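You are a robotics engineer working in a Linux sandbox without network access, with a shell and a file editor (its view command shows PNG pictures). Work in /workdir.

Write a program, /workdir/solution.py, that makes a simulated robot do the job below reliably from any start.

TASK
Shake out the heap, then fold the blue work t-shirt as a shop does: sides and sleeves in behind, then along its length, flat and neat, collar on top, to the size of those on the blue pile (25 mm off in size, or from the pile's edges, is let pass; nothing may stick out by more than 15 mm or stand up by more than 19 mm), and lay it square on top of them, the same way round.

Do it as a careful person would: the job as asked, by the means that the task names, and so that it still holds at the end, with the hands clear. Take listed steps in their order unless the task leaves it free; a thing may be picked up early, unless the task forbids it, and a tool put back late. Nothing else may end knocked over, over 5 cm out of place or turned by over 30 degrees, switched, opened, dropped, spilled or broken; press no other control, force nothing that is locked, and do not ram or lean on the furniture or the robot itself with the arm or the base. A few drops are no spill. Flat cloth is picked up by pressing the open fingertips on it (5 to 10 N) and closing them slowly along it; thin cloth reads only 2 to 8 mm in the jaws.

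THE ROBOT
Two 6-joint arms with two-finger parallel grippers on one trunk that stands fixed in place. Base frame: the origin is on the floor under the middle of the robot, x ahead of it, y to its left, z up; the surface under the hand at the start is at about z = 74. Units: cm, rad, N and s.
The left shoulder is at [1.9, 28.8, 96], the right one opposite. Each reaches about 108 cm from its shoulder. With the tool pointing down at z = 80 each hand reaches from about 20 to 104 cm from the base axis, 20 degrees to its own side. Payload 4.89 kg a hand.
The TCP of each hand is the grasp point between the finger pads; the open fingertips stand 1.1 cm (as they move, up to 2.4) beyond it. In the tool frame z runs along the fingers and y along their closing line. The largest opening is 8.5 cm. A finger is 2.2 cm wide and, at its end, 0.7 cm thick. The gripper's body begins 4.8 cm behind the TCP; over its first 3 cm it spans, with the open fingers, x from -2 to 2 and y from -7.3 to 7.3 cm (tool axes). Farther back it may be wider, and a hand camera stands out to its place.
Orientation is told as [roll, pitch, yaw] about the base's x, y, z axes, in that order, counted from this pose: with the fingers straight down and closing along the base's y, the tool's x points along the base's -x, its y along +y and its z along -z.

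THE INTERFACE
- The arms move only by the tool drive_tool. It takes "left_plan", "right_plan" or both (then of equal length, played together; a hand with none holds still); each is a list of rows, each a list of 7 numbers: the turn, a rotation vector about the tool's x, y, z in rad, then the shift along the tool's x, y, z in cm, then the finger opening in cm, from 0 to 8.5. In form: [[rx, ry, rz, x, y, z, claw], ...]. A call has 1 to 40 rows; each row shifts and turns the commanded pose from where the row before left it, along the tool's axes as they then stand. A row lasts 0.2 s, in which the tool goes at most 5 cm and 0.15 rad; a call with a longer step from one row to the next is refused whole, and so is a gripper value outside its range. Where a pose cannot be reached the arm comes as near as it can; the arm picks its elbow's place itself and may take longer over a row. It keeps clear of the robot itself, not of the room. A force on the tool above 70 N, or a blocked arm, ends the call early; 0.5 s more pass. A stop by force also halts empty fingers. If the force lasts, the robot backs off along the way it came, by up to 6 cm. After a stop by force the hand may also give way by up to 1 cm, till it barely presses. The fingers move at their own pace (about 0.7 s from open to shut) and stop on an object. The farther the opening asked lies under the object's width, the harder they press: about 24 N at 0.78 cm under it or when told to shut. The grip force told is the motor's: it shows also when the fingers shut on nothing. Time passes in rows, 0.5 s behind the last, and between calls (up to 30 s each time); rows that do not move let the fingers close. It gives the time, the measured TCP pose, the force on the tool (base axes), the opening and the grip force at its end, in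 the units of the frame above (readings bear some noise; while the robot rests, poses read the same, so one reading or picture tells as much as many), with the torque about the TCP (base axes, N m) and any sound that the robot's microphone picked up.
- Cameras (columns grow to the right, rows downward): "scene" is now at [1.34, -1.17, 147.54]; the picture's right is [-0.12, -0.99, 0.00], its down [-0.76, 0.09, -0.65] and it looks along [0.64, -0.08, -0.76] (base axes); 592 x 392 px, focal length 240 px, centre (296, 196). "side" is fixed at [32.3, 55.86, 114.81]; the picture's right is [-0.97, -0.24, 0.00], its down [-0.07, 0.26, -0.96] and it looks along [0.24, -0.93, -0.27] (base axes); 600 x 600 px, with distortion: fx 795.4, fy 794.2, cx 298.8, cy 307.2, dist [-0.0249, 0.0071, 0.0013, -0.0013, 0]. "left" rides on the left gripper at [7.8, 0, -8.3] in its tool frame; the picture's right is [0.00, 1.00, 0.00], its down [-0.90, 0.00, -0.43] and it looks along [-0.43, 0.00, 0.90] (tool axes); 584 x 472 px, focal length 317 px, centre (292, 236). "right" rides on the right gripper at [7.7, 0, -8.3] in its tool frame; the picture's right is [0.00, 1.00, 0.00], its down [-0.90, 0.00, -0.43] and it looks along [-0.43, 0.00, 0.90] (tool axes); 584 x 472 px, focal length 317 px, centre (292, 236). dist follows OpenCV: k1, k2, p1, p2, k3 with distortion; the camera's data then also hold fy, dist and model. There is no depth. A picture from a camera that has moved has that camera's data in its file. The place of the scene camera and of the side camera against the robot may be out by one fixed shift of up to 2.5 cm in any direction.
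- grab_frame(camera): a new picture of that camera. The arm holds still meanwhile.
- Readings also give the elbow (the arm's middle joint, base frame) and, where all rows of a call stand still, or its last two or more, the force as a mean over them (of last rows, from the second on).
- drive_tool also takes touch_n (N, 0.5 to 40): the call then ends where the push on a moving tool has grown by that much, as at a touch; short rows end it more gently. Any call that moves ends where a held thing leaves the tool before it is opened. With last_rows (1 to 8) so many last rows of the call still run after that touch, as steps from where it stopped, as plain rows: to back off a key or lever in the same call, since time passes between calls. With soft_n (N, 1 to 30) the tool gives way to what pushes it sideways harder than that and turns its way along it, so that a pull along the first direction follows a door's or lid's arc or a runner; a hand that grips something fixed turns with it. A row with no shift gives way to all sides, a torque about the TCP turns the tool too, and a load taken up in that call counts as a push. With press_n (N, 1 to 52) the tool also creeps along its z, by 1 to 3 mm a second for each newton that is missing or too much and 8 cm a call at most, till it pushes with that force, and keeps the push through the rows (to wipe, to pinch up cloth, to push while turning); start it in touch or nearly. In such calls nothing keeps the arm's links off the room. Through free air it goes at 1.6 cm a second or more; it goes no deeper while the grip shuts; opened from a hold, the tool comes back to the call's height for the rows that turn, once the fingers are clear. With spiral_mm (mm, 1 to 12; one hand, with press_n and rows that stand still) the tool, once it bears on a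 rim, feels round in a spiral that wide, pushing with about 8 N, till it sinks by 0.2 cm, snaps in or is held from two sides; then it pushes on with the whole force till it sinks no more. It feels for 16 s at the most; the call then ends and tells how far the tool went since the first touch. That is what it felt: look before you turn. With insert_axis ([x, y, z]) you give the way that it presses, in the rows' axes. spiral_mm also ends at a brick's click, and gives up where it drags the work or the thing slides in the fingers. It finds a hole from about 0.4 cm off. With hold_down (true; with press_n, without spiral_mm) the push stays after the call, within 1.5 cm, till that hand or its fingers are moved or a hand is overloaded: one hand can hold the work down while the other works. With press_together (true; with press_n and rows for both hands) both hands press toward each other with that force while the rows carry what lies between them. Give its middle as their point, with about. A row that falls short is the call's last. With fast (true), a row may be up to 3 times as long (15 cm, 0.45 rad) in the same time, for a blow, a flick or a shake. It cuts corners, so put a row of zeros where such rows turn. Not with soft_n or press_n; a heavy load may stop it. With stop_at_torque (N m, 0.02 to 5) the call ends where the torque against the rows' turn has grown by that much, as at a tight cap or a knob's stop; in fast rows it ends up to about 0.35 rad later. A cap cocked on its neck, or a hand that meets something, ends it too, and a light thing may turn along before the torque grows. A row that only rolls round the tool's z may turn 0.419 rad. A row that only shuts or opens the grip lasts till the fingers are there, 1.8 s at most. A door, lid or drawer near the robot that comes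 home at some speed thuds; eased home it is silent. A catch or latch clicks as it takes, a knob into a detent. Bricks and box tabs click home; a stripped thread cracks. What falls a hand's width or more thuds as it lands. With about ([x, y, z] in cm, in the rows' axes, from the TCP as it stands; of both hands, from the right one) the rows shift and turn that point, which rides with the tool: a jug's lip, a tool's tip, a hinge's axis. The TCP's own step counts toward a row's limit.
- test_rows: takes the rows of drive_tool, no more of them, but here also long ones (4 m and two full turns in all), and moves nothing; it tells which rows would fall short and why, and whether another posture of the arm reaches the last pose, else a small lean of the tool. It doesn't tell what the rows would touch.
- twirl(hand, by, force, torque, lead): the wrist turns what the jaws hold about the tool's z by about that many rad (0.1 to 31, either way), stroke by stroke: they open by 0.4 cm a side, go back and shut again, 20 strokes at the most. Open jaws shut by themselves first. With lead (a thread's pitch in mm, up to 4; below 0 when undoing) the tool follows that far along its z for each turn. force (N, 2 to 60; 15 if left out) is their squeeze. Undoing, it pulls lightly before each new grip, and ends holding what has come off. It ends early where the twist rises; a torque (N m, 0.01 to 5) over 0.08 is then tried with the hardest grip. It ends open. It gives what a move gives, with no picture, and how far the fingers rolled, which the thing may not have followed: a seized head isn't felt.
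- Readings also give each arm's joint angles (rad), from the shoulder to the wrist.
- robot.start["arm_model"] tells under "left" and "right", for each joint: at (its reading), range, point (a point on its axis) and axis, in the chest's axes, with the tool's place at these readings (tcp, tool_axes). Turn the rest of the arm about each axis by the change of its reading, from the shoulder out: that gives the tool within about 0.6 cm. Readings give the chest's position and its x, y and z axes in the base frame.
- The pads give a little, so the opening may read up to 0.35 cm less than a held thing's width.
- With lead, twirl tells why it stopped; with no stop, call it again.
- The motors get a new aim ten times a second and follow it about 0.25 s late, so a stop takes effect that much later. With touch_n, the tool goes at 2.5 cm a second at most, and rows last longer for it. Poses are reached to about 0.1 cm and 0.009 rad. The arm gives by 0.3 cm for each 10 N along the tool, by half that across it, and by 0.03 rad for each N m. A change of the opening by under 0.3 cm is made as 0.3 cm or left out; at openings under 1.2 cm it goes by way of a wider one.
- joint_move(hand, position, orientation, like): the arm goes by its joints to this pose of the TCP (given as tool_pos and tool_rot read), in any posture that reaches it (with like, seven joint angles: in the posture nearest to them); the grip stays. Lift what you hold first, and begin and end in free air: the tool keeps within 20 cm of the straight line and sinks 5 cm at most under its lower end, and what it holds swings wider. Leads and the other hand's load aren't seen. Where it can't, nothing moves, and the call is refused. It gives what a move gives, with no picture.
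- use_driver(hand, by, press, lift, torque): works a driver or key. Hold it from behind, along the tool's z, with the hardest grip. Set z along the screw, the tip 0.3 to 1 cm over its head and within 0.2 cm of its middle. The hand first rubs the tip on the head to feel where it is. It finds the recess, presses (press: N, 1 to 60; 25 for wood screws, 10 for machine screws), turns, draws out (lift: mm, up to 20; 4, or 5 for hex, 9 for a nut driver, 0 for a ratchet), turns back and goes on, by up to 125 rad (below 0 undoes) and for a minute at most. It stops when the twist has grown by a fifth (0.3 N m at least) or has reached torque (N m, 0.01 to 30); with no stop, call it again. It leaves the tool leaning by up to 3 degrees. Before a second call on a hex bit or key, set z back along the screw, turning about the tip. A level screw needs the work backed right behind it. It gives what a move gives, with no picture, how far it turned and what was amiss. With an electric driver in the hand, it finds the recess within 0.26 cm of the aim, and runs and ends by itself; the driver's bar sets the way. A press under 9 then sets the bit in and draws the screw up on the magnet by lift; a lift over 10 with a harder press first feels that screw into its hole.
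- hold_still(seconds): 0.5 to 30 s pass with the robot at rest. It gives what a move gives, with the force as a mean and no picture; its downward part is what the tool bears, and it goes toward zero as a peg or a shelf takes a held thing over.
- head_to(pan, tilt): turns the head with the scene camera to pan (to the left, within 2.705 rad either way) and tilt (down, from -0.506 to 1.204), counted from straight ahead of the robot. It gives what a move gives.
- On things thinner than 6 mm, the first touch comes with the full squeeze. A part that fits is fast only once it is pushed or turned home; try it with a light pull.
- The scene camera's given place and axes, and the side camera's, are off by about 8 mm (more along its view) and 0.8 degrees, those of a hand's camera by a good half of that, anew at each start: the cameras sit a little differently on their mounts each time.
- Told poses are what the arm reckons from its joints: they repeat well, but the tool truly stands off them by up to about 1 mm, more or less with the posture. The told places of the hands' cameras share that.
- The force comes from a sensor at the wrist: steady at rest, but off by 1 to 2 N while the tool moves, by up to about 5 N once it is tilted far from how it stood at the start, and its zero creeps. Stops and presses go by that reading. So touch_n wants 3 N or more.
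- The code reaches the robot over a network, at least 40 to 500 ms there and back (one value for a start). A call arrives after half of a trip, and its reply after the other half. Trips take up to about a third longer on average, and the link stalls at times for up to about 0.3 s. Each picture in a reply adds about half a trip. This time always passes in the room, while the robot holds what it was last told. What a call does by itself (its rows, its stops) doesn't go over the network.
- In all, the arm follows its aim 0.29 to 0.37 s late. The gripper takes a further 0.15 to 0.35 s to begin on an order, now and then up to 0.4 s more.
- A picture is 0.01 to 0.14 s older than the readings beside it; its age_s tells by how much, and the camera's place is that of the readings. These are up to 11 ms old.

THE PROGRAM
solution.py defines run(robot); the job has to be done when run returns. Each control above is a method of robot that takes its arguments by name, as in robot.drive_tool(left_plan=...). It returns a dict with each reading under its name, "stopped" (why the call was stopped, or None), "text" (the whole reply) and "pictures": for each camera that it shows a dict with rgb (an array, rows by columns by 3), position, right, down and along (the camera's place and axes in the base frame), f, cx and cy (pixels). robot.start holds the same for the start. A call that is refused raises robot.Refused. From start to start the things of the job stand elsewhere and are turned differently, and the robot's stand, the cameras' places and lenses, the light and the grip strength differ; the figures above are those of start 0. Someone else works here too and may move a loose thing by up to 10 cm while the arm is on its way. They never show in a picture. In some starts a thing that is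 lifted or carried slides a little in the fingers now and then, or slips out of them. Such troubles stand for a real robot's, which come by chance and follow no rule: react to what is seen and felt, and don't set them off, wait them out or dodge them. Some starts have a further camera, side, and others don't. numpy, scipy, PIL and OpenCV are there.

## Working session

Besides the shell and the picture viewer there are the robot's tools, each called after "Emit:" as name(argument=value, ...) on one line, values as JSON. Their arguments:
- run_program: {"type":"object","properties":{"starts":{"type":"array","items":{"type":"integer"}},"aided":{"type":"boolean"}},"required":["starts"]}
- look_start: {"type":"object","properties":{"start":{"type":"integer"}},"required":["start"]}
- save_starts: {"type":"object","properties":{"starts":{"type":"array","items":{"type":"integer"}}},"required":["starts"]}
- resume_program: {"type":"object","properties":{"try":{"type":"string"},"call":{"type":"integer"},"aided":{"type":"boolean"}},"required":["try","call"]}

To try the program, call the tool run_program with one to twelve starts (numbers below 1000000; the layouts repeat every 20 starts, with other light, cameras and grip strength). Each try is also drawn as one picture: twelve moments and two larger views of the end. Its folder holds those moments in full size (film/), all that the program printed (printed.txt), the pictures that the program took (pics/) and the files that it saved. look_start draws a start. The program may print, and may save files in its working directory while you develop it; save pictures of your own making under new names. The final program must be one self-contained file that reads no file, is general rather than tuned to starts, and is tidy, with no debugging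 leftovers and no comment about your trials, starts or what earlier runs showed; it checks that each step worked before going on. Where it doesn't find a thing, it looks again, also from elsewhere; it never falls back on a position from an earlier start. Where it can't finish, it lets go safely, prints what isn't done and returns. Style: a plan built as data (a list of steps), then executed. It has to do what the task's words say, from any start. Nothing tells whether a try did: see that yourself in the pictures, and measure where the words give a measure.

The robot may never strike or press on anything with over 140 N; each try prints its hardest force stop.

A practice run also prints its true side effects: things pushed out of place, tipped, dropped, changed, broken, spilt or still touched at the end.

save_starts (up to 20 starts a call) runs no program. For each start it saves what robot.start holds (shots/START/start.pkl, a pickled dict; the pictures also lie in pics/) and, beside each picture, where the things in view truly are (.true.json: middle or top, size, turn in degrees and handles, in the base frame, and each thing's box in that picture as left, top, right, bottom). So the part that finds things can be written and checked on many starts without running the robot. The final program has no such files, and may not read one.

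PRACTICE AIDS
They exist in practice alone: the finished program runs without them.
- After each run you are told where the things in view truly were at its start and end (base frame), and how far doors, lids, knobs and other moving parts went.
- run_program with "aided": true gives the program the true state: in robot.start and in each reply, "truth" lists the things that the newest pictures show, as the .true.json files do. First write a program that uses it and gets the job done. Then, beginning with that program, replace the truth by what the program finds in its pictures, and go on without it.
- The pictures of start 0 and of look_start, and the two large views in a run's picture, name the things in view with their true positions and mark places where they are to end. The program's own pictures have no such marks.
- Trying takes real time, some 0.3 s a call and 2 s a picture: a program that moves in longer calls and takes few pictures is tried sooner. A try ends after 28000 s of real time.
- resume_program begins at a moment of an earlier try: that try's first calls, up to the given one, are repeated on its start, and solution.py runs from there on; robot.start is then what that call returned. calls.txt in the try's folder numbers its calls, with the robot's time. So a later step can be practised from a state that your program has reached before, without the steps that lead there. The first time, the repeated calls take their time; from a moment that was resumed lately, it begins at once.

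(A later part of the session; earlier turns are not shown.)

```bash
cd /workdir; sed -n 1,420p src/c_job.py
```

```text
# ---------------------------------------------------------------- handling cloth

HANG_AT, HANG_Z = np.array([46.0, -2.0]), 150.0
TUNE = dict(loop=1.7, taper=0.6, cuff=3, sleeve_z=3.0, hem_z=1.8, taut=0.5, arc=0.8, s_lean=0.6, s_slide=2.0, s_force=3,
            d_along=5.6, d_depth=2.8, d_open=4.0, d_wide=1.2, d_back=13.0, d_up=10.0, d_short=6.6, d_rise=20, d_high=7, d_step=6, d_low=7.0, d_in=0.6, d_mid=0.7, d_z=2.6,
            g_along=12.5, g_depth=3.6, g_open=5.0, f_bite=1.6, f_in=4.0, f_open=5.0, g_up=8.0, g_end=4.5, g_z=2.6, g_rim=2.0, g_dx=-0.4, g_dy=0.8, l_lean=(0, 0), r_lean=(0, -0.7))
THICK = 0.6                                     # jaws wider than this hold more than one corner


@dataclass
class Job:
    """What the steps know and hand on to one another."""
    arms: Arms
    pile: Frame = None
    pile_z: float = BENCH_Z + 3
    shirt: Frame = None
    cloth: np.ndarray = None                    # where the shirt was last seen in the plan view
    just_held: np.ndarray = None
    print_seen: bool = False


def shirt_in(job, pictures, z=BENCH_Z + 0.4):
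    """The plan view of some pictures, and the shirt's patch in it."""
    view, valid = plan_view(pictures, z)
    found = patches(blue(view) & valid & NEAR_BENCH & ~job.pile.covers(GRID, 2.5))
    expect(found, 'the shirt is not to be seen')
    return view, found[0]


def survey(job, z=BENCH_Z + 0.4):
    view, job.cloth = shirt_in(job, look_down(job.arms, (53, -9)), z)
    return view, job.cloth


def pinch(arms, grips, z=BENCH_Z, opening=4.0, force=7):
    """Presses the open fingertips on the cloth and closes them along it; grips is hand -> (point, yaw)."""
    aside, over, near, down, nudge = {}, {}, {}, {}, {}
    for hand, (point, yaw) in grips.items():
        lean = lean_for(hand, [*point, z + 3])
        if size(lean) > 0.01:                   # both fingertips have to stay level with the bench
            radial = nearest_angle(angle_of(lean), yaw, np.pi)
            yaw = radial + np.clip(yaw - radial, -0.8, 0.8)
            lean = heading(yaw) * (lean @ lean) / (heading(yaw) @ lean)
        tilt = size(lean)
        low = tips_at(point + unit(lean) * min(3 * tilt, 1) * 0.8 * np.cos(tilt),
                      z + 0.75 - 0.75 * (opening / 7) ** 2 * np.cos(tilt) + 1.1 * np.sin(tilt), lean)['point']
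        aside[hand] = to([min(point[0], 70), SIDE[hand] * max(SIDE[hand] * point[1], 16), z + 28], yaw, claw=opening)
        over[hand], near[hand], down[hand] = (to(np.add(low, [0, 0, up]), yaw, lean, opening) for up in (11, 2, 0))
        nudge[hand] = np.r_[0.12 * heading(yaw), 0]
    arms.move([aside] * (len(grips) - 1) + [over, near, {**down, 'rows': 2}])
    closing = [opening, opening, *np.linspace(opening, 1.2, 5)[1:]]
    arms.move([{h: to(by=nudge[h] * (-1) ** k, claw=claw) for h in grips} for k, claw in enumerate(closing)]
              + [each(grips, claw=0), each(grips)], press_n=force)
    expect(all(arms.holds(h) for h in grips), 'a pinch has caught no cloth')


def scoop(arms, frame, bites, opening):
    """Slides one finger along the bench against a side edge and shuts the other finger on it.
    bites is hand -> (along, across) in frame, where the fingertips end."""
    over, down, slide = {}, {}, {}
    for h, bite in bites.items():
        inward, point = -np.sign(bite[1]) * frame.axes[1], frame.at(*bite)
        lean = lean_for(h, [*point, BENCH_Z + 3], TUNE['s_lean'] * inward)
        middle = middle_yaw(h, point, lean)
        yaw = np.clip(nearest_angle(frame.angle + np.pi, -SIDE[h] * np.pi / 2), middle - 2.9, middle + 2.9)
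        lowest = min((tool_axes(yaw, lean) @ [x, y * (opening / 2 + 0.7), FINGERTIP - 1.3 * (opening / 8.5) ** 2])[2]
                     for x in (-1.1, 1.1) for y in (-1, 1))
        low = np.r_[tips_at(point - TUNE['s_slide'] * inward, 0, lean)['point'][:2], BENCH_Z + 0.15 - lowest]
        over[h], down[h] = to(low + [*(-2 * inward), 9], yaw, lean, opening), to(low, yaw, lean, opening)
        slide[h] = np.r_[inward, 0]
    arms.move([{h: to([min(over[h]['point'][0], 70), SIDE[h] * 20 - 8, 105], over[h]['yaw'], claw=opening) for h in bites},
               over, {**down, 'step': 3}, {}])
    strokes = [(0, opening)] + [(TUNE['s_slide'] / 3, opening)] * 3 + [(0.12, claw) for claw in np.linspace(opening, 1.2, 4)[1:]] + [(0, 0)] * 2
    arms.move([{h: to(by=way * slide[h], claw=claw) for h in bites} for way, claw in strokes], press_n=TUNE['s_force'])
    expect(all(arms.holds(h) for h in bites), 'a hand has missed the edge')


def pinch_pair(arms, points, body, **how):
    """Pinches an edge with both hands, closing along the line between them; body is a point on the rest."""
    angle = angle_of(-left_of(points['left'] - points['right']))
    spin = np.pi * ((body - points['left']) @ heading(angle) > 0)
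    grips = {}
    for h in HANDS:
        yaw = angle - SIDE[h] * spin
        arms.half_turn[h] = SIDE[h] * np.pi * (abs(yaw - arm_plane(h, points[h])[0]) > 3.5)
        grips[h] = points[h], yaw + arms.half_turn[h]
    pinch(arms, grips, **how)


def pinch_tip(job, hand, cloth, anchor):
    """Pinches the tip of the cloth that lies farthest from anchor, after a close look at it."""
    def tip_of(mask):
        points = GRID[mask & (GRID[..., 0] > BENCH_X[0] + 1)]
        expect(len(points), 'the shirt hangs off the bench')
        return points[np.argmax(size(points - anchor))]

    rough = tip_of(cloth)
    job.arms.move([{hand: camera_aim([*rough, BENCH_Z + 30], 0.26)}])
    _, cloth = shirt_in(job, [hand_picture(job.arms, hand)], BENCH_Z + 0.7)
    tip = tip_of(cloth & (size(GRID - rough) < 11))
    job.arms.half_turn[hand] = 0.0
    yaw = nearest_angle(angle_of(tip - anchor) + np.pi / 2, 0, np.pi)
    pinch(job.arms, {hand: (bite_at(cloth, tip, 1.8), yaw)}, opening=4.5)


def shaking(hands):
    return [each(hands, by=[0, 0, -14]), each(hands, by=[0, 0, 14])] * 2


def hanging_view(arms, top):
    """The scene camera's view of the upright plane that the shirt hangs in. Returns it, the shirt's patch,
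    and for each pixel how far down from top and how far across it lies (not a number where unseen)."""
    down, across = np.meshgrid(np.arange(12, 88, 1 / PIXELS), np.arange(-30, 19, 1 / PIXELS), indexing='ij')
    view, valid = resample([arms.picture('scene')],
                           np.dstack([np.full(down.shape, HANG_AT[0]), HANG_AT[1] + across, top - FINGERTIP - down]))
    found = [mask for mask in patches(blue(view) & valid) if down[mask].min() < 24]
    expect(found, 'the shirt does not hang from the hands')
    return view, found[0], np.where(valid, down, np.nan), across


def trail(arms, hand):
    """Shakes the shirt from one hand and lowers it sideways, so that its lowest tip trails on the bench."""
    side, top = SIDE[hand], HANG_Z + 8
    arms.move([{hand: to(by=[0, 0, 8]), OTHER[hand]: to(by=[0, 0, 8], claw=4.5)},
               {hand: to([52, (arms.place(hand)[1] + HANG_AT[1]) / 2, 122], 0), OTHER[hand]: parked(OTHER[hand])},
               {hand: to([*HANG_AT, top])}, *shaking([hand]), {'rows': 3}])
    expect(arms.holds(hand), 'the shirt has slipped from the hand')
    _, cloth, down, _ = hanging_view(arms, top)
    length = np.nanmax(down[cloth])
    start, end, z = -3 - 17 * side, -3 + 24 * side, min(BENCH_Z + length + 7, top)
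    arms.move([{hand: to([50, start, z])}, {'rows': 2},
               {hand: to([58, end, max(z - 46, BENCH_Z + 10)], lean=(0, -0.4 * side)), 'step': 7}])


def hang(job):
    """Hangs the shirt taut between the hands and shakes it. Returns how far down it reaches, and
    whether it hangs open from the hem's corners."""
    arms = job.arms
    span = np.clip(arms.span() - 3, 24, 64)
    arms.move([each(by=[0, 0, 10]), arms.abreast(HANG_AT + [9, 0], 108, span), arms.abreast(HANG_AT, HANG_Z, span)])
    arms.move([{'step': 1, **{h: to(by=[0, SIDE[h] * (82 - span) / 2, 0]) for h in HANDS}}], touch_n=3.5)
    span = arms.span() - 1.2
    arms.move([arms.abreast(HANG_AT, HANG_Z, span), *shaking(HANDS), {'rows': 3}])
    expect(all(arms.holds(h) for h in HANDS), 'the shirt has slipped from a hand')
    view, cloth, down, across = hanging_view(arms, HANG_Z)
    depth = np.nanmax(down[cloth])
    shoulders = [np.nanmax(down[cloth & (np.abs(across - lane) < 2)], initial=0) for lane in (-16, 16)]
    body = (np.abs(across) < 15) & (down < 48)
    upright = abs(np.angle(rib_directions(view, cloth)[body].mean())) < 0.3
    job.print_seen = (cloth & ~blue(view) & (np.abs(across) < 12)).sum() > 8 * PIXELS ** 2
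    return depth, 42 < span < 51 and 58 < depth < 74 and min(shoulders) > 49 and cloth[body].mean() > 0.95 and upright


def drag_on(arms, lane, span):
    """Waypoints that lower the hanging shirt before the bench and draw it on, the hands ending at lane's origin."""
    def way(x, z, **how):
        return arms.abreast(lane.at((x - lane.origin[0]) / np.cos(lane.angle)), z, span, lane.angle, **how)

    before, end = BENCH_X[0] - 6, lane.origin[0]
    return [way(before, HANG_Z, step=8), {'rows': 2}, way(before, HANG_Z - 20), way(before + 18, BENCH_Z + 22, step=8),
            way(end - 15, BENCH_Z + 8, spin=0.4, step=8), way(end, BENCH_Z + 3.9, spin=0, step=5)]


def put_down(job, waypoints):
    """Plays the waypoints, lets go with both hands and notes where."""
    job.arms.move([*waypoints, each(claw=4.5), each(by=[0, 0, 12])])
    job.just_held = np.array([job.arms.place(h)[:2] for h in HANDS])
    job.arms.move(job.arms.withdrawn())


def spread(job, depth):
    """Lays the hanging shirt out on the bench."""
    span = job.arms.span()
    lane = Frame(np.array([np.clip(BENCH_X[0] + depth + 6, 84, 98), max(-13, span / 2 - 42)]), 0.0)
    put_down(job, drag_on(job.arms, lane, span))


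def collar_frame(mask, angle):
    """The frame of a shirt whose sides are folded in, from the collar along roughly angle; the collar's misfit."""
    box = box_round(mask, angle)
    neck, misfit = fit_neck(mask, Frame(box.at(-2), box.angle), box.width / 2 - 2, turn=0)
    start = box.local(neck.origin)[0]
    return Frame(box.at(start), box.angle, box.length - start, box.width), misfit


# ---------------------------------------------------------------- the steps

def see_pile(job, pictures):
    view, valid = plan_view(pictures, job.pile_z - 0.6)
    found = [(mask, box_round(mask, np.pi)) for mask in patches(blue(view) & valid & NEAR_BENCH)]
    found = [mask for mask, box in found if 600 < area(mask) > 0.9 * box.length * box.width and box.length < 50]
    return collar_frame(found[0], np.pi)[0] if found else None


def look_at_pile(job):
    """Measures the pile anew; it keeps the old measure while the shirt lies against the pile."""
    job.pile = see_pile(job, look_down(job.arms, job.pile.at(job.pile.length / 2), (0.02, 0.5))) or job.pile


def calibrate(job):
    """Finds how the left hand's camera sits on its mount, from several views of the print on the pile."""
    pictures, spots = [], []
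    for offset, tilt, yaw in (((0, 0, 46), 0.5, 0), ((0, 0, 46), 0.1, 0), ((0, -30, 46), 0.15, 0), ((0, -6, 24), 0.4, 0),
                              ((0, -6, 24), 0.1, -1.5), ((-12, -20, 44), -0.25, -1.5), ((6, -6, 44), 0.2, -2.6),
                              ((0, -4, 44), 0.3, -1.3)):
        job.arms.move([dict(left=camera_aim(np.r_[job.pile.at(job.pile.length / 2), job.pile_z] + offset, tilt, yaw))])
        picture = job.arms.picture('left')
        picture['last_row'] = picture['cy'] + 0.2 * picture['f']
        view, valid = plan_view([picture], job.pile_z)
        warm = np.clip((view[..., 0] - view[..., 2]) / (view.sum(2) + 30) + 0.03, 0, None) * job.pile.covers(GRID, -4)
        warm *= valid
        spot = (GRID * warm[..., None]).sum((0, 1)) / max(warm.sum(), 1e-9)
        if warm.sum() > 5 and valid[size(GRID - spot) < 8].all():
            pictures.append(picture)
            spots.append(np.r_[spot, job.pile_z])

    def misfit(guess):
        errors = [project(remounted(p, guess), np.r_[guess[6:], job.pile_z]) - project(p, s) for p, s in zip(pictures, spots)]
        return np.r_[np.ravel(errors) / 0.5, guess[:6] / [0.5, 0.5, 0.8, 0.008, 0.008, 0.008]]

    if len(pictures) >= 4:
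        job.arms.mount_error['left'] = optimize.least_squares(misfit, np.r_[np.zeros(6), spots[0][:2]]).x[:6]


def find_pile(job):
    arms, pictures, job.pile = job.arms, [], None
    arms.call('head_to', pan=0.0, tilt=0.8)
    for y in (40, 15, -15):
        pictures += look_down(arms, (53, y))
        job.pile = job.pile or see_pile(job, pictures[-2:])
        if job.pile:
            break
    expect(job.pile, 'the pile is not to be seen')
    arms.move([dict(left=tips_at(job.pile.at(job.pile.length / 2), BENCH_Z + 11, yaw=0, claw=0))])
    expect(arms.move([dict(left=to(by=[0, 0, -10]), step=1)], touch_n=3), 'the top of the pile is not to be felt')
    job.pile_z = arms.place('left')[2] - FINGERTIP
    arms.move([dict(left=to(by=[0, 0, 10], claw=4))])
    calibrate(job)
    look_at_pile(job)


def shake_out(job):
    """Goes from tip to lowest tip, hand to hand, till two far corners are held; then spreads the shirt."""
    arms = job.arms
    _, cloth = survey(job)
    middle = GRID[cloth].mean(0)
    hand = 'left' if GRID[cloth][np.argmax(size(GRID[cloth] - middle)), 1] > 10 else 'right'
    if hand == 'right':
        arms.move([dict(left=parked('left'))])
    pinch_tip(job, hand, cloth, middle)
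    for turn in range(4):
        trail(arms, hand)
        thin, anchor = arms.width(hand) < THICK, arms.place(hand)[:2]
        _, cloth = shirt_in(job, [arms.picture('scene')])
        hand = OTHER[hand]
        pinch_tip(job, hand, cloth & (SIDE[hand] * (GRID[..., 1] - anchor[1]) > 17), anchor)
        if turn > 0 and thin:
            break
    spread(job, hang(job)[0])


def take_hem(job):
    """Takes up the likeliest pair of corners; if that is not the hem, spreading from it lays the hem bare."""
    for _ in range(4):
        view, cloth = survey(job)
        choices = []
        for score, ends in corner_pairs(view, cloth, job.just_held):
            ways = [dict(zip(HANDS, order)) for order in (ends, ends[::-1])]
            if score > 0.6 and max(map(room_for, ways)) > 0:
                choices.append(max(ways, key=room_for))
        expect(choices, 'no pair of corners lies open')
        pinch_pair(job.arms, {h: bite_at(cloth, choices[0][h]) for h in HANDS}, GRID[cloth].mean(0))
        depth, by_hem = hang(job)
        if by_hem:
            return
        spread(job, depth)
    raise Setback('the hem has not come to hand')


def turn_round(job):
    """If the front faces the robot, lays the hem down pointing away from it and changes hands."""
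    arms, span = job.arms, job.arms.span()
    if not job.print_seen:
        return
    put_down(job, [arms.abreast((53, -22), 145, span - 2, 0.7, step=9), arms.abreast((55, -25), 113, span, 0.9, step=8),
                   arms.abreast((61, -17), 92, span, 1.3, 1.0, step=7), arms.abreast((64, 0), 77.6, span, np.pi / 2, 0, step=6)])
    _, cloth = survey(job)
    corners = {h: bite_at(cloth, held + [0, 3] + 3 * unit(held - job.just_held.mean(0)))
               for h, held in zip(HANDS, job.just_held[::-1])}
    pinch_pair(arms, corners, GRID[cloth].mean(0))
    expect(hang(job)[1], 'the shirt does not hang open from its hem')
    expect(not job.print_seen, 'the front still faces the robot')


def lay_face_down(job):
    """Lays the shirt out beside the pile, collar near."""
    beside = GRID[job.pile.covers(GRID) & (np.abs(GRID[..., 0] - BENCH_X[0] - 18) < 8)][:, 1].min() - 36
    lane = Frame(np.array([BENCH_X[0] + 66.5, -4.0]), np.arctan2(-4 - beside, 47))
    put_down(job, drag_on(job.arms, lane, job.arms.span()))
    job.just_held = None
    view, cloth = survey(job)
    neck, misfit = fit_neck(cloth, Frame(lane.at(lane.local(GRID[cloth])[:, 0].min()), lane.angle), 18, turn=1)
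    end = far_end(lane, cloth, 0, 6) - 6
    hem = lane.at(end, (edge(lane, cloth, end, 1) - edge(lane, cloth, end, -1)) / 2)
    job.shirt = Frame(neck.origin, angle_of(hem - neck.origin), size(hem - neck.origin) + 6)
    expect(misfit < 0.8 and job.shirt.length > 64, 'the shirt does not lie flat')
    expect((~blue(view) & ndimage.binary_erosion(cloth, iterations=8)).sum() < 8 * PIXELS ** 2, 'the shirt lies face up')


def fold_side(job, side):
    """Turns one side over the back, taut between a hand at the sleeve and a hand at the hem."""
    arms, shirt, cloth = job.arms, job.shirt, job.cloth
    far, near = HANDS[::side]
    outward = side * shirt.axes[1]
    sleeve = TUNE['cuff'] + max(range(12, 20), key=lambda along: edge(shirt, cloth, along, side))
    hem = far_end(shirt, cloth, side * 20) - 1.8
    along = {near: sleeve, far: hem}
    crease = {near: job.pile.width / 2 + TUNE['loop'], far: job.pile.width / 2 + TUNE['loop'] - TUNE['taper']}
    reach = {h: edge(shirt, cloth, along[h], side) - 1.4 - crease[h] for h in HANDS}

    def over(hand, turn):
        low, lean, taut = (TUNE['sleeve_z'], 0.8, -1) if hand == near else (TUNE['hem_z'], 0, 1)
        point = shirt.at(along[hand] + taut * TUNE['taut'] * np.sin(turn), side * (crease[hand] + reach[hand] * np.cos(turn)))
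        return tips_at(point, BENCH_Z + TUNE['arc'] * reach[hand] * np.sin(turn) + low * turn / np.pi, outward * lean)

    arms.move([{far: parked(far)}])
    pinch(arms, {near: (shirt.at(sleeve, side * (crease[near] + reach[near])), shirt.angle)}, opening=3.5)
    arms.move([{near: tips_at(shirt.at(sleeve, side * 23), BENCH_Z + max(crease[near] + reach[near] - 23, 4), outward * 0.8)},
               {far: to([*shirt.at(hem - 22, side * 34), BENCH_Z + 22], shirt.angle)}])
    pinch(arms, {far: (shirt.at(hem, side * (crease[far] + reach[far])), shirt.angle)}, opening=3.5)
    arms.move([{'step': 5, **{h: over(h, turn) for h in HANDS}} for turn in np.linspace(1.0, np.pi, 6)])
    expect(all(arms.holds(h) for h in HANDS), 'the side has slipped from a hand')
    arms.move([{near: to(claw=2.2), far: to(claw=3.5)},
               {near: to(by=[*(-3 * outward), 2.5]), far: to(by=[*(-2 * outward), 0.4]), 'rows': 2}, each(by=[0, 0, 9]),
               *arms.withdrawn()])


def fold_sides(job):
    for side in (1, -1):
        fold_side(job, side)
        _, cloth = survey(job, BENCH_Z + 0.7)
    job.shirt, misfit = collar_frame(cloth, job.shirt.angle)
    expect(misfit < 1.0 and abs(job.shirt.width - job.pile.width) < 2.5, 'the sides have not folded in evenly')


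def fold_length(job):
    """Lifts the shirt by its shoulders, which draws it nearer, and lays the chest over the hem."""
    arms, shirt, cloth, T = job.arms, job.shirt, job.cloth, TUNE
    grip = T['d_along']
    scoop(arms, shirt, {h: (grip, SIDE[h] * (edge(shirt, cloth, grip + 1, SIDE[h]) - T['d_depth'])) for h in HANDS}, T['d_open'])
    arms.half_turn = {h: 0.0 for h in HANDS}
    span = size(arms.tip('left') - arms.tip('right')) + 2 * T['d_wide']

    def way(along, up, spin, inward=T['d_mid'], step=6):
        return {**arms.abreast(shirt.at(along), BENCH_Z + FINGERTIP + up, span, shirt.angle, spin * np.pi, inward), 'step': step}

    end, low = shirt.length - T['d_short'], T['d_low']
    parts = [[way(grip - 1, 4, 0.95, 0.6), way(grip - T['d_back'], T['d_up'], 0.8), way(grip - T['d_back'] + 2, T['d_up'] + 2, 0.45), way(grip - T['d_back'] + 10, low + 2, 0.15)],
             [way(grip + 10, low, 0.05), way(end - T['d_rise'], low, 0)],
             [way(end - 8, T['d_high'], 0, step=T['d_step']), way(end - 2.5, (T['d_high'] + T['d_z']) / 2, 0, step=T['d_step']), way(end, T['d_z'], 0, T['d_in'], 3)]]
    for part in (parts if T.get('split') else [sum(parts, [])]):
        arms.move(part, ease=3)
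    expect(all(arms.holds(h) for h in HANDS), 'a shoulder has slipped from the hand')
    outward = {h: to(by=[*(SIDE[h] * 4.5 * shirt.axes[1]), 0.3]) for h in HANDS}
    arms.move([each(claw=2.6), {**outward, 'rows': 3}, each(by=[0, 0, 12], lean=(0, 0)), *arms.withdrawn()])
    _, cloth = survey(job, BENCH_Z + 1.5)
    job.shirt, misfit = collar_frame(cloth, shirt.angle + np.pi)
    expect(abs(job.shirt.length - job.pile.length) < 2.5 and abs(job.shirt.width - job.pile.width) < 3,
           'the folded shirt is not the size of the pile')


def lay_on_pile(job):
    """Takes all layers at the side next to the pile and draws the shirt up on to it, lying flat."""
    arms, shirt, T = job.arms, job.shirt, TUNE
    if T.get('look', 1):
        look_at_pile(job)
    pile = job.pile
    goal = Frame(pile.at((pile.length - shirt.length) / 2 + T['g_dx'], T['g_dy']), nearest_angle(pile.angle, shirt.angle))
    side = edge(shirt, job.cloth, T['g_along'], -1)
    lanes = [lane for lane in np.arange(T['f_in'] - side, 0) if size(goal.at(shirt.length - 2, lane) - arm_base('right')) < 103]
    lane = lanes[0] if lanes else 0.0
    bites = {'left': (T['g_along'], T['g_rim'] - side), 'right': (far_end(shirt, job.cloth, lane) - T['f_bite'], lane)}
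    arms.move([dict(left=parked('left'))])
    pinch(arms, {'right': (shirt.at(*bites['right']), nearest_angle(shirt.angle + np.pi / 2, np.pi / 2))}, z=BENCH_Z + 0.7, opening=T['f_open'], force=8)
    scoop(arms, shirt, {'left': (T['g_along'], T['g_depth'] - side)}, T['g_open'])
    yaws, leans = {h: arms.state(h)[3] for h in HANDS}, {'left': np.array(T['l_lean']), 'right': np.array(T['r_lean'])}

    def way(part, z, step=4):
        frame = Frame(shirt.origin + part * (goal.origin - shirt.origin), shirt.angle + part * (goal.angle - shirt.angle))
        return {'step': step, **{h: tips_at(frame.at(*bites[h]), z, leans[h] @ frame.axes * min(part / 0.25, 1),
                                            yaw=yaws[h] + frame.angle - shirt.angle) for h in HANDS}}

    top = job.pile_z
    parts = [[way(0.05, BENCH_Z + 4, 2), way(0.25, top + T['g_up']), way(0.6, top + T['g_up'])], [way(0.75, top + T['g_up'])], [way(0.88, top + (T['g_up'] + T['g_end']) / 2)],
             [way(0.99, top + T['g_end'], 2)], [way(1, top + T['g_z'], 1)]]
    for part in (parts if T.get('split') else [sum(parts, [])]):
        arms.move(part, ease=3)
    away = {'left': -2.5 * pile.axes[1], 'right': 2 * pile.axes[0]}
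    arms.move([each(claw=3.5), {'rows': 2, **{h: to(by=[*away[h], 0.4]) for h in HANDS}}, each(by=[0, 0, 12]),
               dict(right=to([45, 0, 110], 0))])


def let_go(job):
    """Sets down whatever is held in the middle of the bench, and takes the hands clear."""
    arms = job.arms
    holding = [h for h in HANDS if arms.holds(h)]
    half = min(arms.span() / 2, 20) if len(holding) == 2 else 0
    free = {h: parked(h) for h in HANDS if h not in holding}
    moves = [[{h: to(by=[0, 0, 6 * (arms.place(h)[2] < 130)]) for h in HANDS}, free]]
    if holding:
        moves += [[{h: to([x, SIDE[h] * half - 12, z], 0) for h in holding} for x, z in ((48, 145), (56, 115), (74, 82))]]
    for waypoints in moves + [[each(claw=4.5), each(holding, by=[0, 0, 12])], [{h: parked(h) for h in HANDS}]]:
        try:
            arms.move(waypoints)
        except (Setback, arms.robot.Refused):
            continue
    job.just_held = None


# ---------------------------------------------------------------- the plan
```

```bash
cd /workdir; sed -n 420,470p src/c_job.py; cat src/hooks.py; cat dev/var.py; cat tmp/b14.py; cat dev/ed.py
```

```text
# ---------------------------------------------------------------- the plan

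@dataclass
class Step:
    name: str
    do: Callable
    back_to: str                                # where to go on if the step does not come off


PLAN = [
    Step('find the pile', find_pile, back_to='find the pile'),
    Step('shake out the heap', shake_out, back_to='shake out the heap'),
    Step('take up the hem', take_hem, back_to='shake out the heap'),
    Step('turn the back to the robot', turn_round, back_to='take up the hem'),
    Step('lay the shirt face down', lay_face_down, back_to='take up the hem'),
    Step('fold in the sides and sleeves', fold_sides, back_to='shake out the heap'),
    Step('fold along the length', fold_length, back_to='shake out the heap'),
    Step('lay the shirt on the pile', lay_on_pile, back_to='shake out the heap'),
]
MOST_SETBACKS = 12


def run(robot):
    job, names = Job(Arms(robot)), [step.name for step in PLAN]
    index = setbacks = 0
    while index < len(PLAN):
        step = PLAN[index]
        try:
            step.do(job)
            index += 1
        except (Setback, robot.Refused) as reason:
            print(f'Could not {step.name}: {reason}')
            let_go(job)
            setbacks += 1
            if setbacks > MOST_SETBACKS:
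                print('Not done:', '; '.join(names[index:]))
                return
            index = names.index(step.back_to)
    job.arms.move([{h: parked(h) for h in HANDS}])
    print('The shirt lies folded on the pile.')


# ---- practice-only logging
import time as _time, pickle as _pickle, traceback as _tb
_LOG=open('log.txt','w'); _TXT=open('texts.txt','w'); np.set_printoptions(legacy='1.25')
def _f(x):
    if isinstance(x,Frame): return f'F({x.origin[0]:.1f},{x.origin[1]:.1f},{np.degrees(x.angle):.1f}deg,{x.length:.1f}x{x.width:.1f})'
    if isinstance(x,np.ndarray): return str(np.round(x,1).tolist()).replace(' ','')
    if isinstance(x,(tuple,list)): return '('+','.join(map(_f,x))+')'
    if isinstance(x,dict): return _f(list(x.values()))
    return str(round(x,2)) if isinstance(x,float) else str(x)
def log(*a): print(*map(_f,a),file=_LOG,flush=True)
class _Stop(BaseException): pass
_S=dict(n=0,truth='',t0=None,cap=1e9,last=None,step='',stop_at=())
_call=Arms.call
def _piles(o):
    x=str([(t['centre'],t['yaw']) for t in (o.get('truth') or []) if t.get('name','').startswith('folded')]).replace(' ','')
    if x!='[]' and x not in _S.setdefault('piles',set()): log('  true pile',x); _S['piles'].add(x)
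def _logged(s,name,**k):
    t=_time.time(); t0=s.reading['t']
    if _S['t0'] is None: _S['t0']=t0
    o=_call(s,name,**k); _S['n']+=1; L=s.reading; n=_S['n']
    tr=[x for x in (o.get('truth') or []) if x.get('name','').startswith('blue')]
    if name=='grab_frame':
        _pickle.dump({'pic':o['pictures'][k['camera']],'truth':o.get('truth'),'mount':s.mount_error.get(k['camera'])},open(f'p{n:03d}.pkl','wb'))
        _piles(o)
        if tr:
            x=str([tr[0][a] for a in ('top_z','own_corners','neck','lies_open')]).replace(' ',''); _S['last']=tr[0]
            if x!=_S['truth']: log(f'#{n} pic',k['camera'],x)
            _S['truth']=x
        return o
    extra=[l[:150] for l in o.get('text','').split('\n') if 'reach' in l or 'short' in l or 'sound' in l]
    log(f"#{n} t={L['t']} dt={L['t']-t0:.1f} n={max([len(v) for a,v in k.items() if a.endswith('plan')]+[0])} r={_time.time()-t:.0f}", *[f"|{np.round(L[h+'_tool_pos'],1).tolist()} w={L[h+'_grip_width']} F={np.round(L[h+'_wrist_force']).astype(int).tolist()}".replace(', ',',') for h in HANDS],(o.get('stopped') or '')[:90],*extra)
    _TXT.write(f'#{n} {name} '+o.get('text','')+'\n'); _TXT.flush()
    if _S['step'] in _S.get('film',()) and name=='drive_tool' and (min(L[h+'_tool_pos'][2] for h in HANDS)<100 or any(s.holds(h) for h in HANDS)):
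        for c in dict.fromkeys(_S['cams']+['scene']*(_S['step']=='lay_on_pile')+list(HANDS)*('press_n' in k and _S.get('close',0))): 
            g=s.robot.grab_frame(camera=c); cv2.imwrite(f's{n:03d}_{c}.jpg',g['pictures'][c]['rgb'][:,:,::-1]); _piles(g)
    return o
Arms.call=_logged
def keep(name,view,mask=None,marks=()):
    _pickle.dump({'view':np.ascontiguousarray(np.clip(view[:,:,::-1],0,255).astype('u1')),'mask':mask,'marks':marks,'truth':_S['last']},open(f"v{_S['n']:03d}_{name}.pkl",'wb'))
def _wrap(name,after):
    f=globals()[name]
    def g(*a,**k):
        r=f(*a,**k); after(r,*a,**k); return r
    globals()[name]=g
_wrap('survey',lambda r,job,*a,**k:keep(_S['step'],*r))
_wrap('see_pile',lambda r,job,p:log('  pile',r,job.pile_z))
_wrap('calibrate',lambda r,job:log('  mount',job.arms.mount_error['left']*[10,10,10,1000,1000,1000]))
def _hung(r,job):
    log('  hang',r,job.arms.span(),'print',job.print_seen)
    if not r[1] and job.arms.reading['t']-_S['t0']>_S['cap']: log('CAP'); raise _Stop()
_wrap('hang',_hung)
_wrap('hanging_view',lambda r,arms,top:(log('  hangs',float(np.nanmax(r[2][r[1]]))),cv2.imwrite(f"h{_S['n']:03d}.jpg",r[0][:,::-1,::-1].astype('u1'))))
_wrap('shirt_in',lambda r,job,p,*a:(keep('scene',*r),log('  edges',[(round(edge(job.shirt,r[1],v,1),1),round(edge(job.shirt,r[1],v,-1),1)) for v in (7,11,18,26,34,42,50,58,64)])) if _S['step']=='fold_sides' and len(p)==1 else 0)
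_wrap('fit_neck',lambda r,*a,**k:log('  neck',r))
_wrap('collar_frame',lambda r,m,a:log('  collar',r,[(round(edge(r[0],m,v,1),1),round(edge(r[0],m,v,-1),1)) for v in range(6,int(r[0].length),6)]))
_wrap('corner_pairs',lambda r,*a:log('  pairs',r[:3]))
_pinch=pinch
def pinch(arms,grips,**k):
    log('  pinch',list(grips),grips); _pinch(arms,grips,**k)
def _step(step):
    do=step.do; tag=step.tag=do.__name__
    def g(job):
        t=job.arms.reading['t']-(_S['t0'] or 0)
        if t>_S['cap'] and tag in ('shake_out','take_hem'): log('CAP'); raise _Stop()
        _S['step']=tag; log('STEP',tag,job.shirt)
        try: do(job)
        except Setback as e:
            log('SETBACK',tag,e)
            if any(w in str(e) for w in _S.get('go_on',())) and 23<job.shirt.width<36 and (job.shirt.length>64 if tag=='fold_sides' else 30<job.shirt.length<42): return
            if tag in _S['stop_at']: raise _Stop()
            raise
        finally:
            if tag=='fold_length' and _S.get('profile') and job.shirt.length<50: job.arms.move([dict(left=camera_aim([job.shirt.at(18)[0],job.shirt.at(18)[1]+40,86],1.3,-1.57))]); job.arms.picture('left'); job.arms.move([dict(left=to(by=[0,0,25]))])
        if tag=='lay_on_pile': _final(job)
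    step.do=g
def _side(job):
    P=job.pile; job.arms.move([dict(left=camera_aim([P.at(P.length/2)[0],4,84],1.35,1.57))]); job.arms.picture('left')
def _final(job):
    arms,P=job.arms,job.pile
    def top():
        pics=look_down(arms,P.at(P.length/2),(0.02,0.5))
        keep('pile',plan_view(pics,job.pile_z+1.8)[0],None,[[P.at(a,c) for a,c in ((0,-P.width/2),(0,P.width/2),(P.length,P.width/2),(P.length,-P.width/2))]])
    top(); _side(job)
    if not _S.get('press'): return
    arms.move([dict(left=to(by=[0,0,15]))])
    for a,c in ((P.length-2.5,P.width/2-2.5),(P.length-2.5,0),(P.length-2.5,2.5-P.width/2)):
        X=P.at(a,c); lean=lean_for('left',[*X,82])
        arms.move([dict(left=tips_at(X,job.pile_z+9,lean,yaw=0,claw=2.0)),dict(left=to(by=[0,0,-4]))])
        arms.move([dict(left=to(by=[0,0,-6]),step=1)],touch_n=12); arms.move([dict(left=to(by=[0,0,9]))]); arms.picture('left')
    top(); _side(job)


for _s in PLAN: _step(_s)
_run=run
def run(robot):
    _S['cams']=['side' if 'side' in robot.start.get('pictures',()) else 'scene']
    if _S.get('variants'):
        k=int(np.argmin([size(np.array(p)-robot.start['left_tool_pos']) for p,_ in _S['variants']])); TUNE.update(_S['variants'][k][1]); log('VARIANT',str(_S['variants'][k][1]))
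    if _S.get('resume'):
        name,pile,z,mount,angle=_S['resume']
        def setup(job):
            job.pile,job.pile_z=Frame(np.array(pile[:2]),np.radians(pile[2]),*pile[3:]),z; job.arms.mount_error['left']=np.array(mount)/[10,10,10,1000,1000,1000]
            _S['step']='setup'; _,cloth=survey(job,BENCH_Z+(0.7 if name=='fold_length' else 1.3)); job.shirt=collar_frame(cloth,angle)[0]
        PLAN[:]=[Step('setup',setup,'setup')]+PLAN[[s.tag for s in PLAN].index(name):]
    try: _run(robot)
    except _Stop: pass
    except Exception: log('CRASH',_tb.format_exc()); raise
import pickle
def line(d):
    return "_S['variants']="+repr([(list(pickle.load(open(f'/workdir/shots/{n}/start.pkl','rb'))['left_tool_pos']),v) for n,v in d.items()])
import sys; sys.path.insert(0,'/workdir/dev')
from var import line
A=dict(inset=3.0,yaw0=0,yaw1=3.14,lean1=(0,.55),end_z=2.0,stroke=(0,2))
B=dict(inset=4.4,bite=1.1,yaw0=0,yaw1=0,lean1=(.5,0),end_z=1.6,stroke=(3,0))
C=dict(inset=5.0)
T1=dict(t_along=7.4); T2=dict(t_along=6.4); T3=dict(t_along=7.0,t_inset=3.2,t_open=5)
print(line({0:{**C,**T1},1:{**C,**T2},2:{**C,**T3},3:{**A,**T2},4:{**B,**T2},5:{**C,**T2,'inset':5.8},6:{**A,**T1},7:{**B,**T3},8:{**C,**T1,'inset':4.2},9:{**C,**T3,'inset':5.8},10:{**A,**T3},11:{**B,**T1}}))
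import re
A,B,C,H='/workdir/src/a_head.py','/workdir/src/b_see.py','/workdir/src/c_job.py','/workdir/src/hooks.py'
def sub(f,a,b):
    s=open(f).read(); assert s.count(a)==1,(f,a,s.count(a)); open(f,'w').write(s.replace(a,b))
def subdef(f,name,new):
    s=open(f).read(); m=re.search(r'^def '+name+r'\(.*?(?=^\S|\Z)',s,re.S|re.M); assert m,name
    open(f,'w').write(s[:m.start()]+(new.strip('\n')+'\n\n\n' if new.strip() else '')+s[m.end():])
```

```bash
cd /workdir; cat tmp/s8.py; cat tmp/k1.py; cat tmp/s1.py; cat tmp/show.py; cat dev/mock.py; ls runs; nproc; free -g
```

```text
import sys; sys.path.insert(0,'/workdir/dev')
from drive import *
base=dict(S.TUNE,split=1)
def f(a):
    name,kw=a; S.TUNE.clear(); S.TUNE.update(base); S.TUNE.update(kw); job=load('strip_'+name); job.arms.robot.verbose=1; do(job,'fold_length'); m=job.arms.robot
    cs=sorted({fr[0] for fr in m.film}); ims=[]
    for c in cs[2:4]:
        n,x,pose=[fr for fr in m.film if fr[0]==c][-1]; ims.append(marks(sideview(m.cl,x,4,(22,95),(72,122)),pose,lambda p:((p[0]-22)*4,(122-p[2])*4)))
    ims+=[label(top(job,4,(50,100),(-32,12)),name+str(list(kw.items())).replace("'",'').replace(' ',''))]; L=S._f(job.shirt)
    ims.append(part(job,lambda P:(P[:,0]<36)&(abs(P[:,1])>14),4,(50,100),(-32,12)))
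    hem=m.cl.x[m.cl.P[:,0]>68,:2]; print(L,'hem along',job.shirt.local(hem)[:,0].mean().round(1))
    m.film=[]; do(job,'lay_on_pile'); cs=sorted({fr[0] for fr in m.film}); print(cs)
    n,x,pose=[fr for fr in m.film if fr[0]==cs[-3]][-1]
    ims.append(top(job,4,(36,86),(22,66))); ims.append(top(job,4,(36,86),(22,66),under=True))
    loc=job.pile.local(m.cl.x[:,:2]); print(name,kw,'extent',loc.min(0).round(1),loc.max(0).round(1),S._f(job.pile))
    return np.hstack(ims)
V=eval(sys.argv[1]); out(par(f,[(n,v) for n in sys.argv[2] for v in V]),1)
import sys,os; sys.path.insert(0,'/workdir/dev'); sys.path.insert(0,'/workdir/src')
import kmock; from kmock import *
from mock import pile_of
import final as S
def one(n,x0=86,y0=-6,a0=4):
    m=KMock(n,None); m.touch=lambda s:False; job=S.Job(S.Arms(m)); c,a=pile_of(n); F=S.Frame(np.array(c),a); job.pile=S.Frame(F.at(18),a+np.pi,36,27.5); job.pile_z=77.7
    job.shirt=S.Frame(np.array([x0,y0*1.]),np.radians(180+a0),37,28.5); job.cloth=job.shirt.covers(S.GRID)
    job.arms.move([dict(left=S.camera_aim([53,-9,126],.72),right=S.parked('right'))]); print('layout',n)
    try: S.lay_on_pile(job); job.arms.move([{h:S.parked(h) for h in S.HANDS}])
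    except S.Setback as e: print(e)
S.TUNE.update(look=0); S.TUNE.update(eval(sys.argv[1]))
for n in eval(sys.argv[2]): one(n)
import sys,os,time; sys.path.insert(0,'/workdir/dev'); sys.path.insert(0,'/workdir')
from sim import *
os.chdir('/workdir/tmp/m'); os.system('rm -f *.pkl *.jpg')
import solution as S
n=int(sys.argv[1]); m=Sim(n,flip=bool(n%2),c=1.4,dead=.3); m.heap(n); ims=[shot(m,3.3)]; t=time.time()
for st in S.PLAN:
    def g(job,do=st.do,name=st.name):
        try: do(job)
        finally: ims.append(shot(m,3.3)); print(name,round(m.t),round(time.time()-t),flush=True); mont(ims,4,'/workdir/tmp/a.png')
    st.do=g
S.run(m)
import sys,glob,re; sys.path.insert(0,'/workdir/dev')
from zoom import *
from mont import *
r=sys.argv[1]; R=f'/workdir/runs/{r}/'
P=Frame(np.array([78.2,49.2]),np.radians(197),36.3,27.3)
ims=[]
for f in sorted(glob.glob(R+'s*_scene.jpg'))[2:-1]:
    n=int(f[-13:-10])
    if len(sys.argv)>2 and n not in eval(sys.argv[2]): continue
    ims.append(cv2.resize(load(f)[60:360,80:400],None,fx=1.4,fy=1.4,interpolation=cv2.INTER_CUBIC))
for f in sorted(glob.glob(R+'v*_fold_length.pkl')):
    n=int(f.split('/')[-1][1:4]); ims.append(zoom(r,(n-2,n),x=(52,102),y=(-32,20),z=76,k=8.4)); ims.append(load(R+f'p{n+2:03d}.pkl')[:420,68:516])
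for f in sorted(glob.glob(R+'v*_pile.pkl')):
    n=int(f.split('/')[-1][1:4]); k=8.4; a=inframe(r,(n-2,n),P,80.5,k=k,al=(-6,44),ac=(-24,26))
    cv2.rectangle(a,(int((24-14.3)*k),int(5.6*k)),(int((24+14.3)*k),int(42.8*k)),(0,200,0),1); ims.append(a); ims.append(load(R+f'p{n+2:03d}.pkl')[:420,68:516])
mont(ims,4,'/workdir/tmp/a.png')
import sys,os; sys.path.insert(0,'/workdir/dev')
from kmock import *
import cv2
CORNER=np.array([16.,-64.])
HALF=np.array([(2,0),(0,7.7),(6.8,21),(15.3,35),(28.4,28.8),(28,23.8),(69,23.8)]); OUT=np.vstack([HALF,HALF[:0:-1]*[1,-1]])
def R2(a): return np.array([[np.cos(a),-np.sin(a)],[np.sin(a),np.cos(a)]])
def texture(polys,pile):
    im=np.full((392,568,3),(60,70,70),'u1'); im[(32-16)*4:(109-16)*4,10*4:135*4]=(165,160,142)
    c,a=pile; box=(np.c_[OUT[:,0].clip(0,36),OUT[:,1].clip(-13.7,13.7)]*[-1,1]+[18,0]); box[[2,-2],0]=14.8; box=box@R2(a).T+c
    for P in [box]+polys: cv2.fillPoly(im,[((P-CORNER)[:,::-1]*4).astype('i4')],(62,90,130))
    cv2.circle(im,(int((c[1]+64)*4),int((c[0]+2-16)*4)),12,(220,140,90),-1)
    return im
def camera(s,cam):
    if cam=='scene': return dict(s.start['pictures']['scene'])
    x,Q,_,_=ARM[cam].fk(s.q[cam]); return dict(position=x+Q@[7.8,0,-8.3],right=Q@[0,1,0],down=Q@[-.903,0,-.429],along=Q@[-.429,0,.903],f=317,cx=292,cy=236,rgb=np.zeros((472,584,3),'u1'))
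def render(p,tex,z=74.5,err=None):
    nominal=p
    if err: p=err(p)
    v,u=np.indices(p['rgb'].shape[:2]); d=((u-p['cx'])[..., None]*p['right']+(v-p['cy'])[..., None]*p['down'])/p['f']+p['along']
    t=(z-p['position'][2])/np.minimum(d[...,2],-1e-3); X=(p['position'][:2]+t[...,None]*d[...,:2]-CORNER)*4
    return {**nominal,'rgb':cv2.remap(tex,X[...,1].astype('f'),X[...,0].astype('f'),cv2.INTER_LINEAR)}
def pile_of(n):
    import json,glob
    fs=sorted(glob.glob(f'/workdir/shots/{n}/pics/*.true.json'))
    ts=[x for f in fs for x in json.load(open(f))['things']]
    for f in glob.glob(f'/workdir/runs/00[34]_start{n}/t0.pkl'): ts+=pickle.load(open(f,'rb'))['truth']
    t=max([x for x in ts if x['name'].startswith('folded')],key=lambda x:x['centre'][2])
    return np.array(t['centre'][:2]),np.radians(t['yaw']+90)
002_start0
003_start0
003_start1
003_start11
003_start13
003_start15
003_start2
003_start3
003_start4
003_start5
003_start6
003_start7
003_start9
004_start0
004_start1
004_start11
004_start13
004_start15
004_start2
004_start3
004_start4
004_start5
004_start6
004_start7
004_start9
005_start0
006_start6
007_start4
008_start4
009_start4
010_start4
011_start4
012_start4
013_start5
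014_start0
014_start1
014_start10
014_start11
014_start2
014_start3
014_start4
014_start5
014_start6
014_start7
014_start8
014_start9
015_start4
016_start4
017_start4
018_start4
019_start4
2
               total        used        free      shared  buff/cache   available
Mem:               3           0           3           0           0           3
Swap:              0           0           0
```

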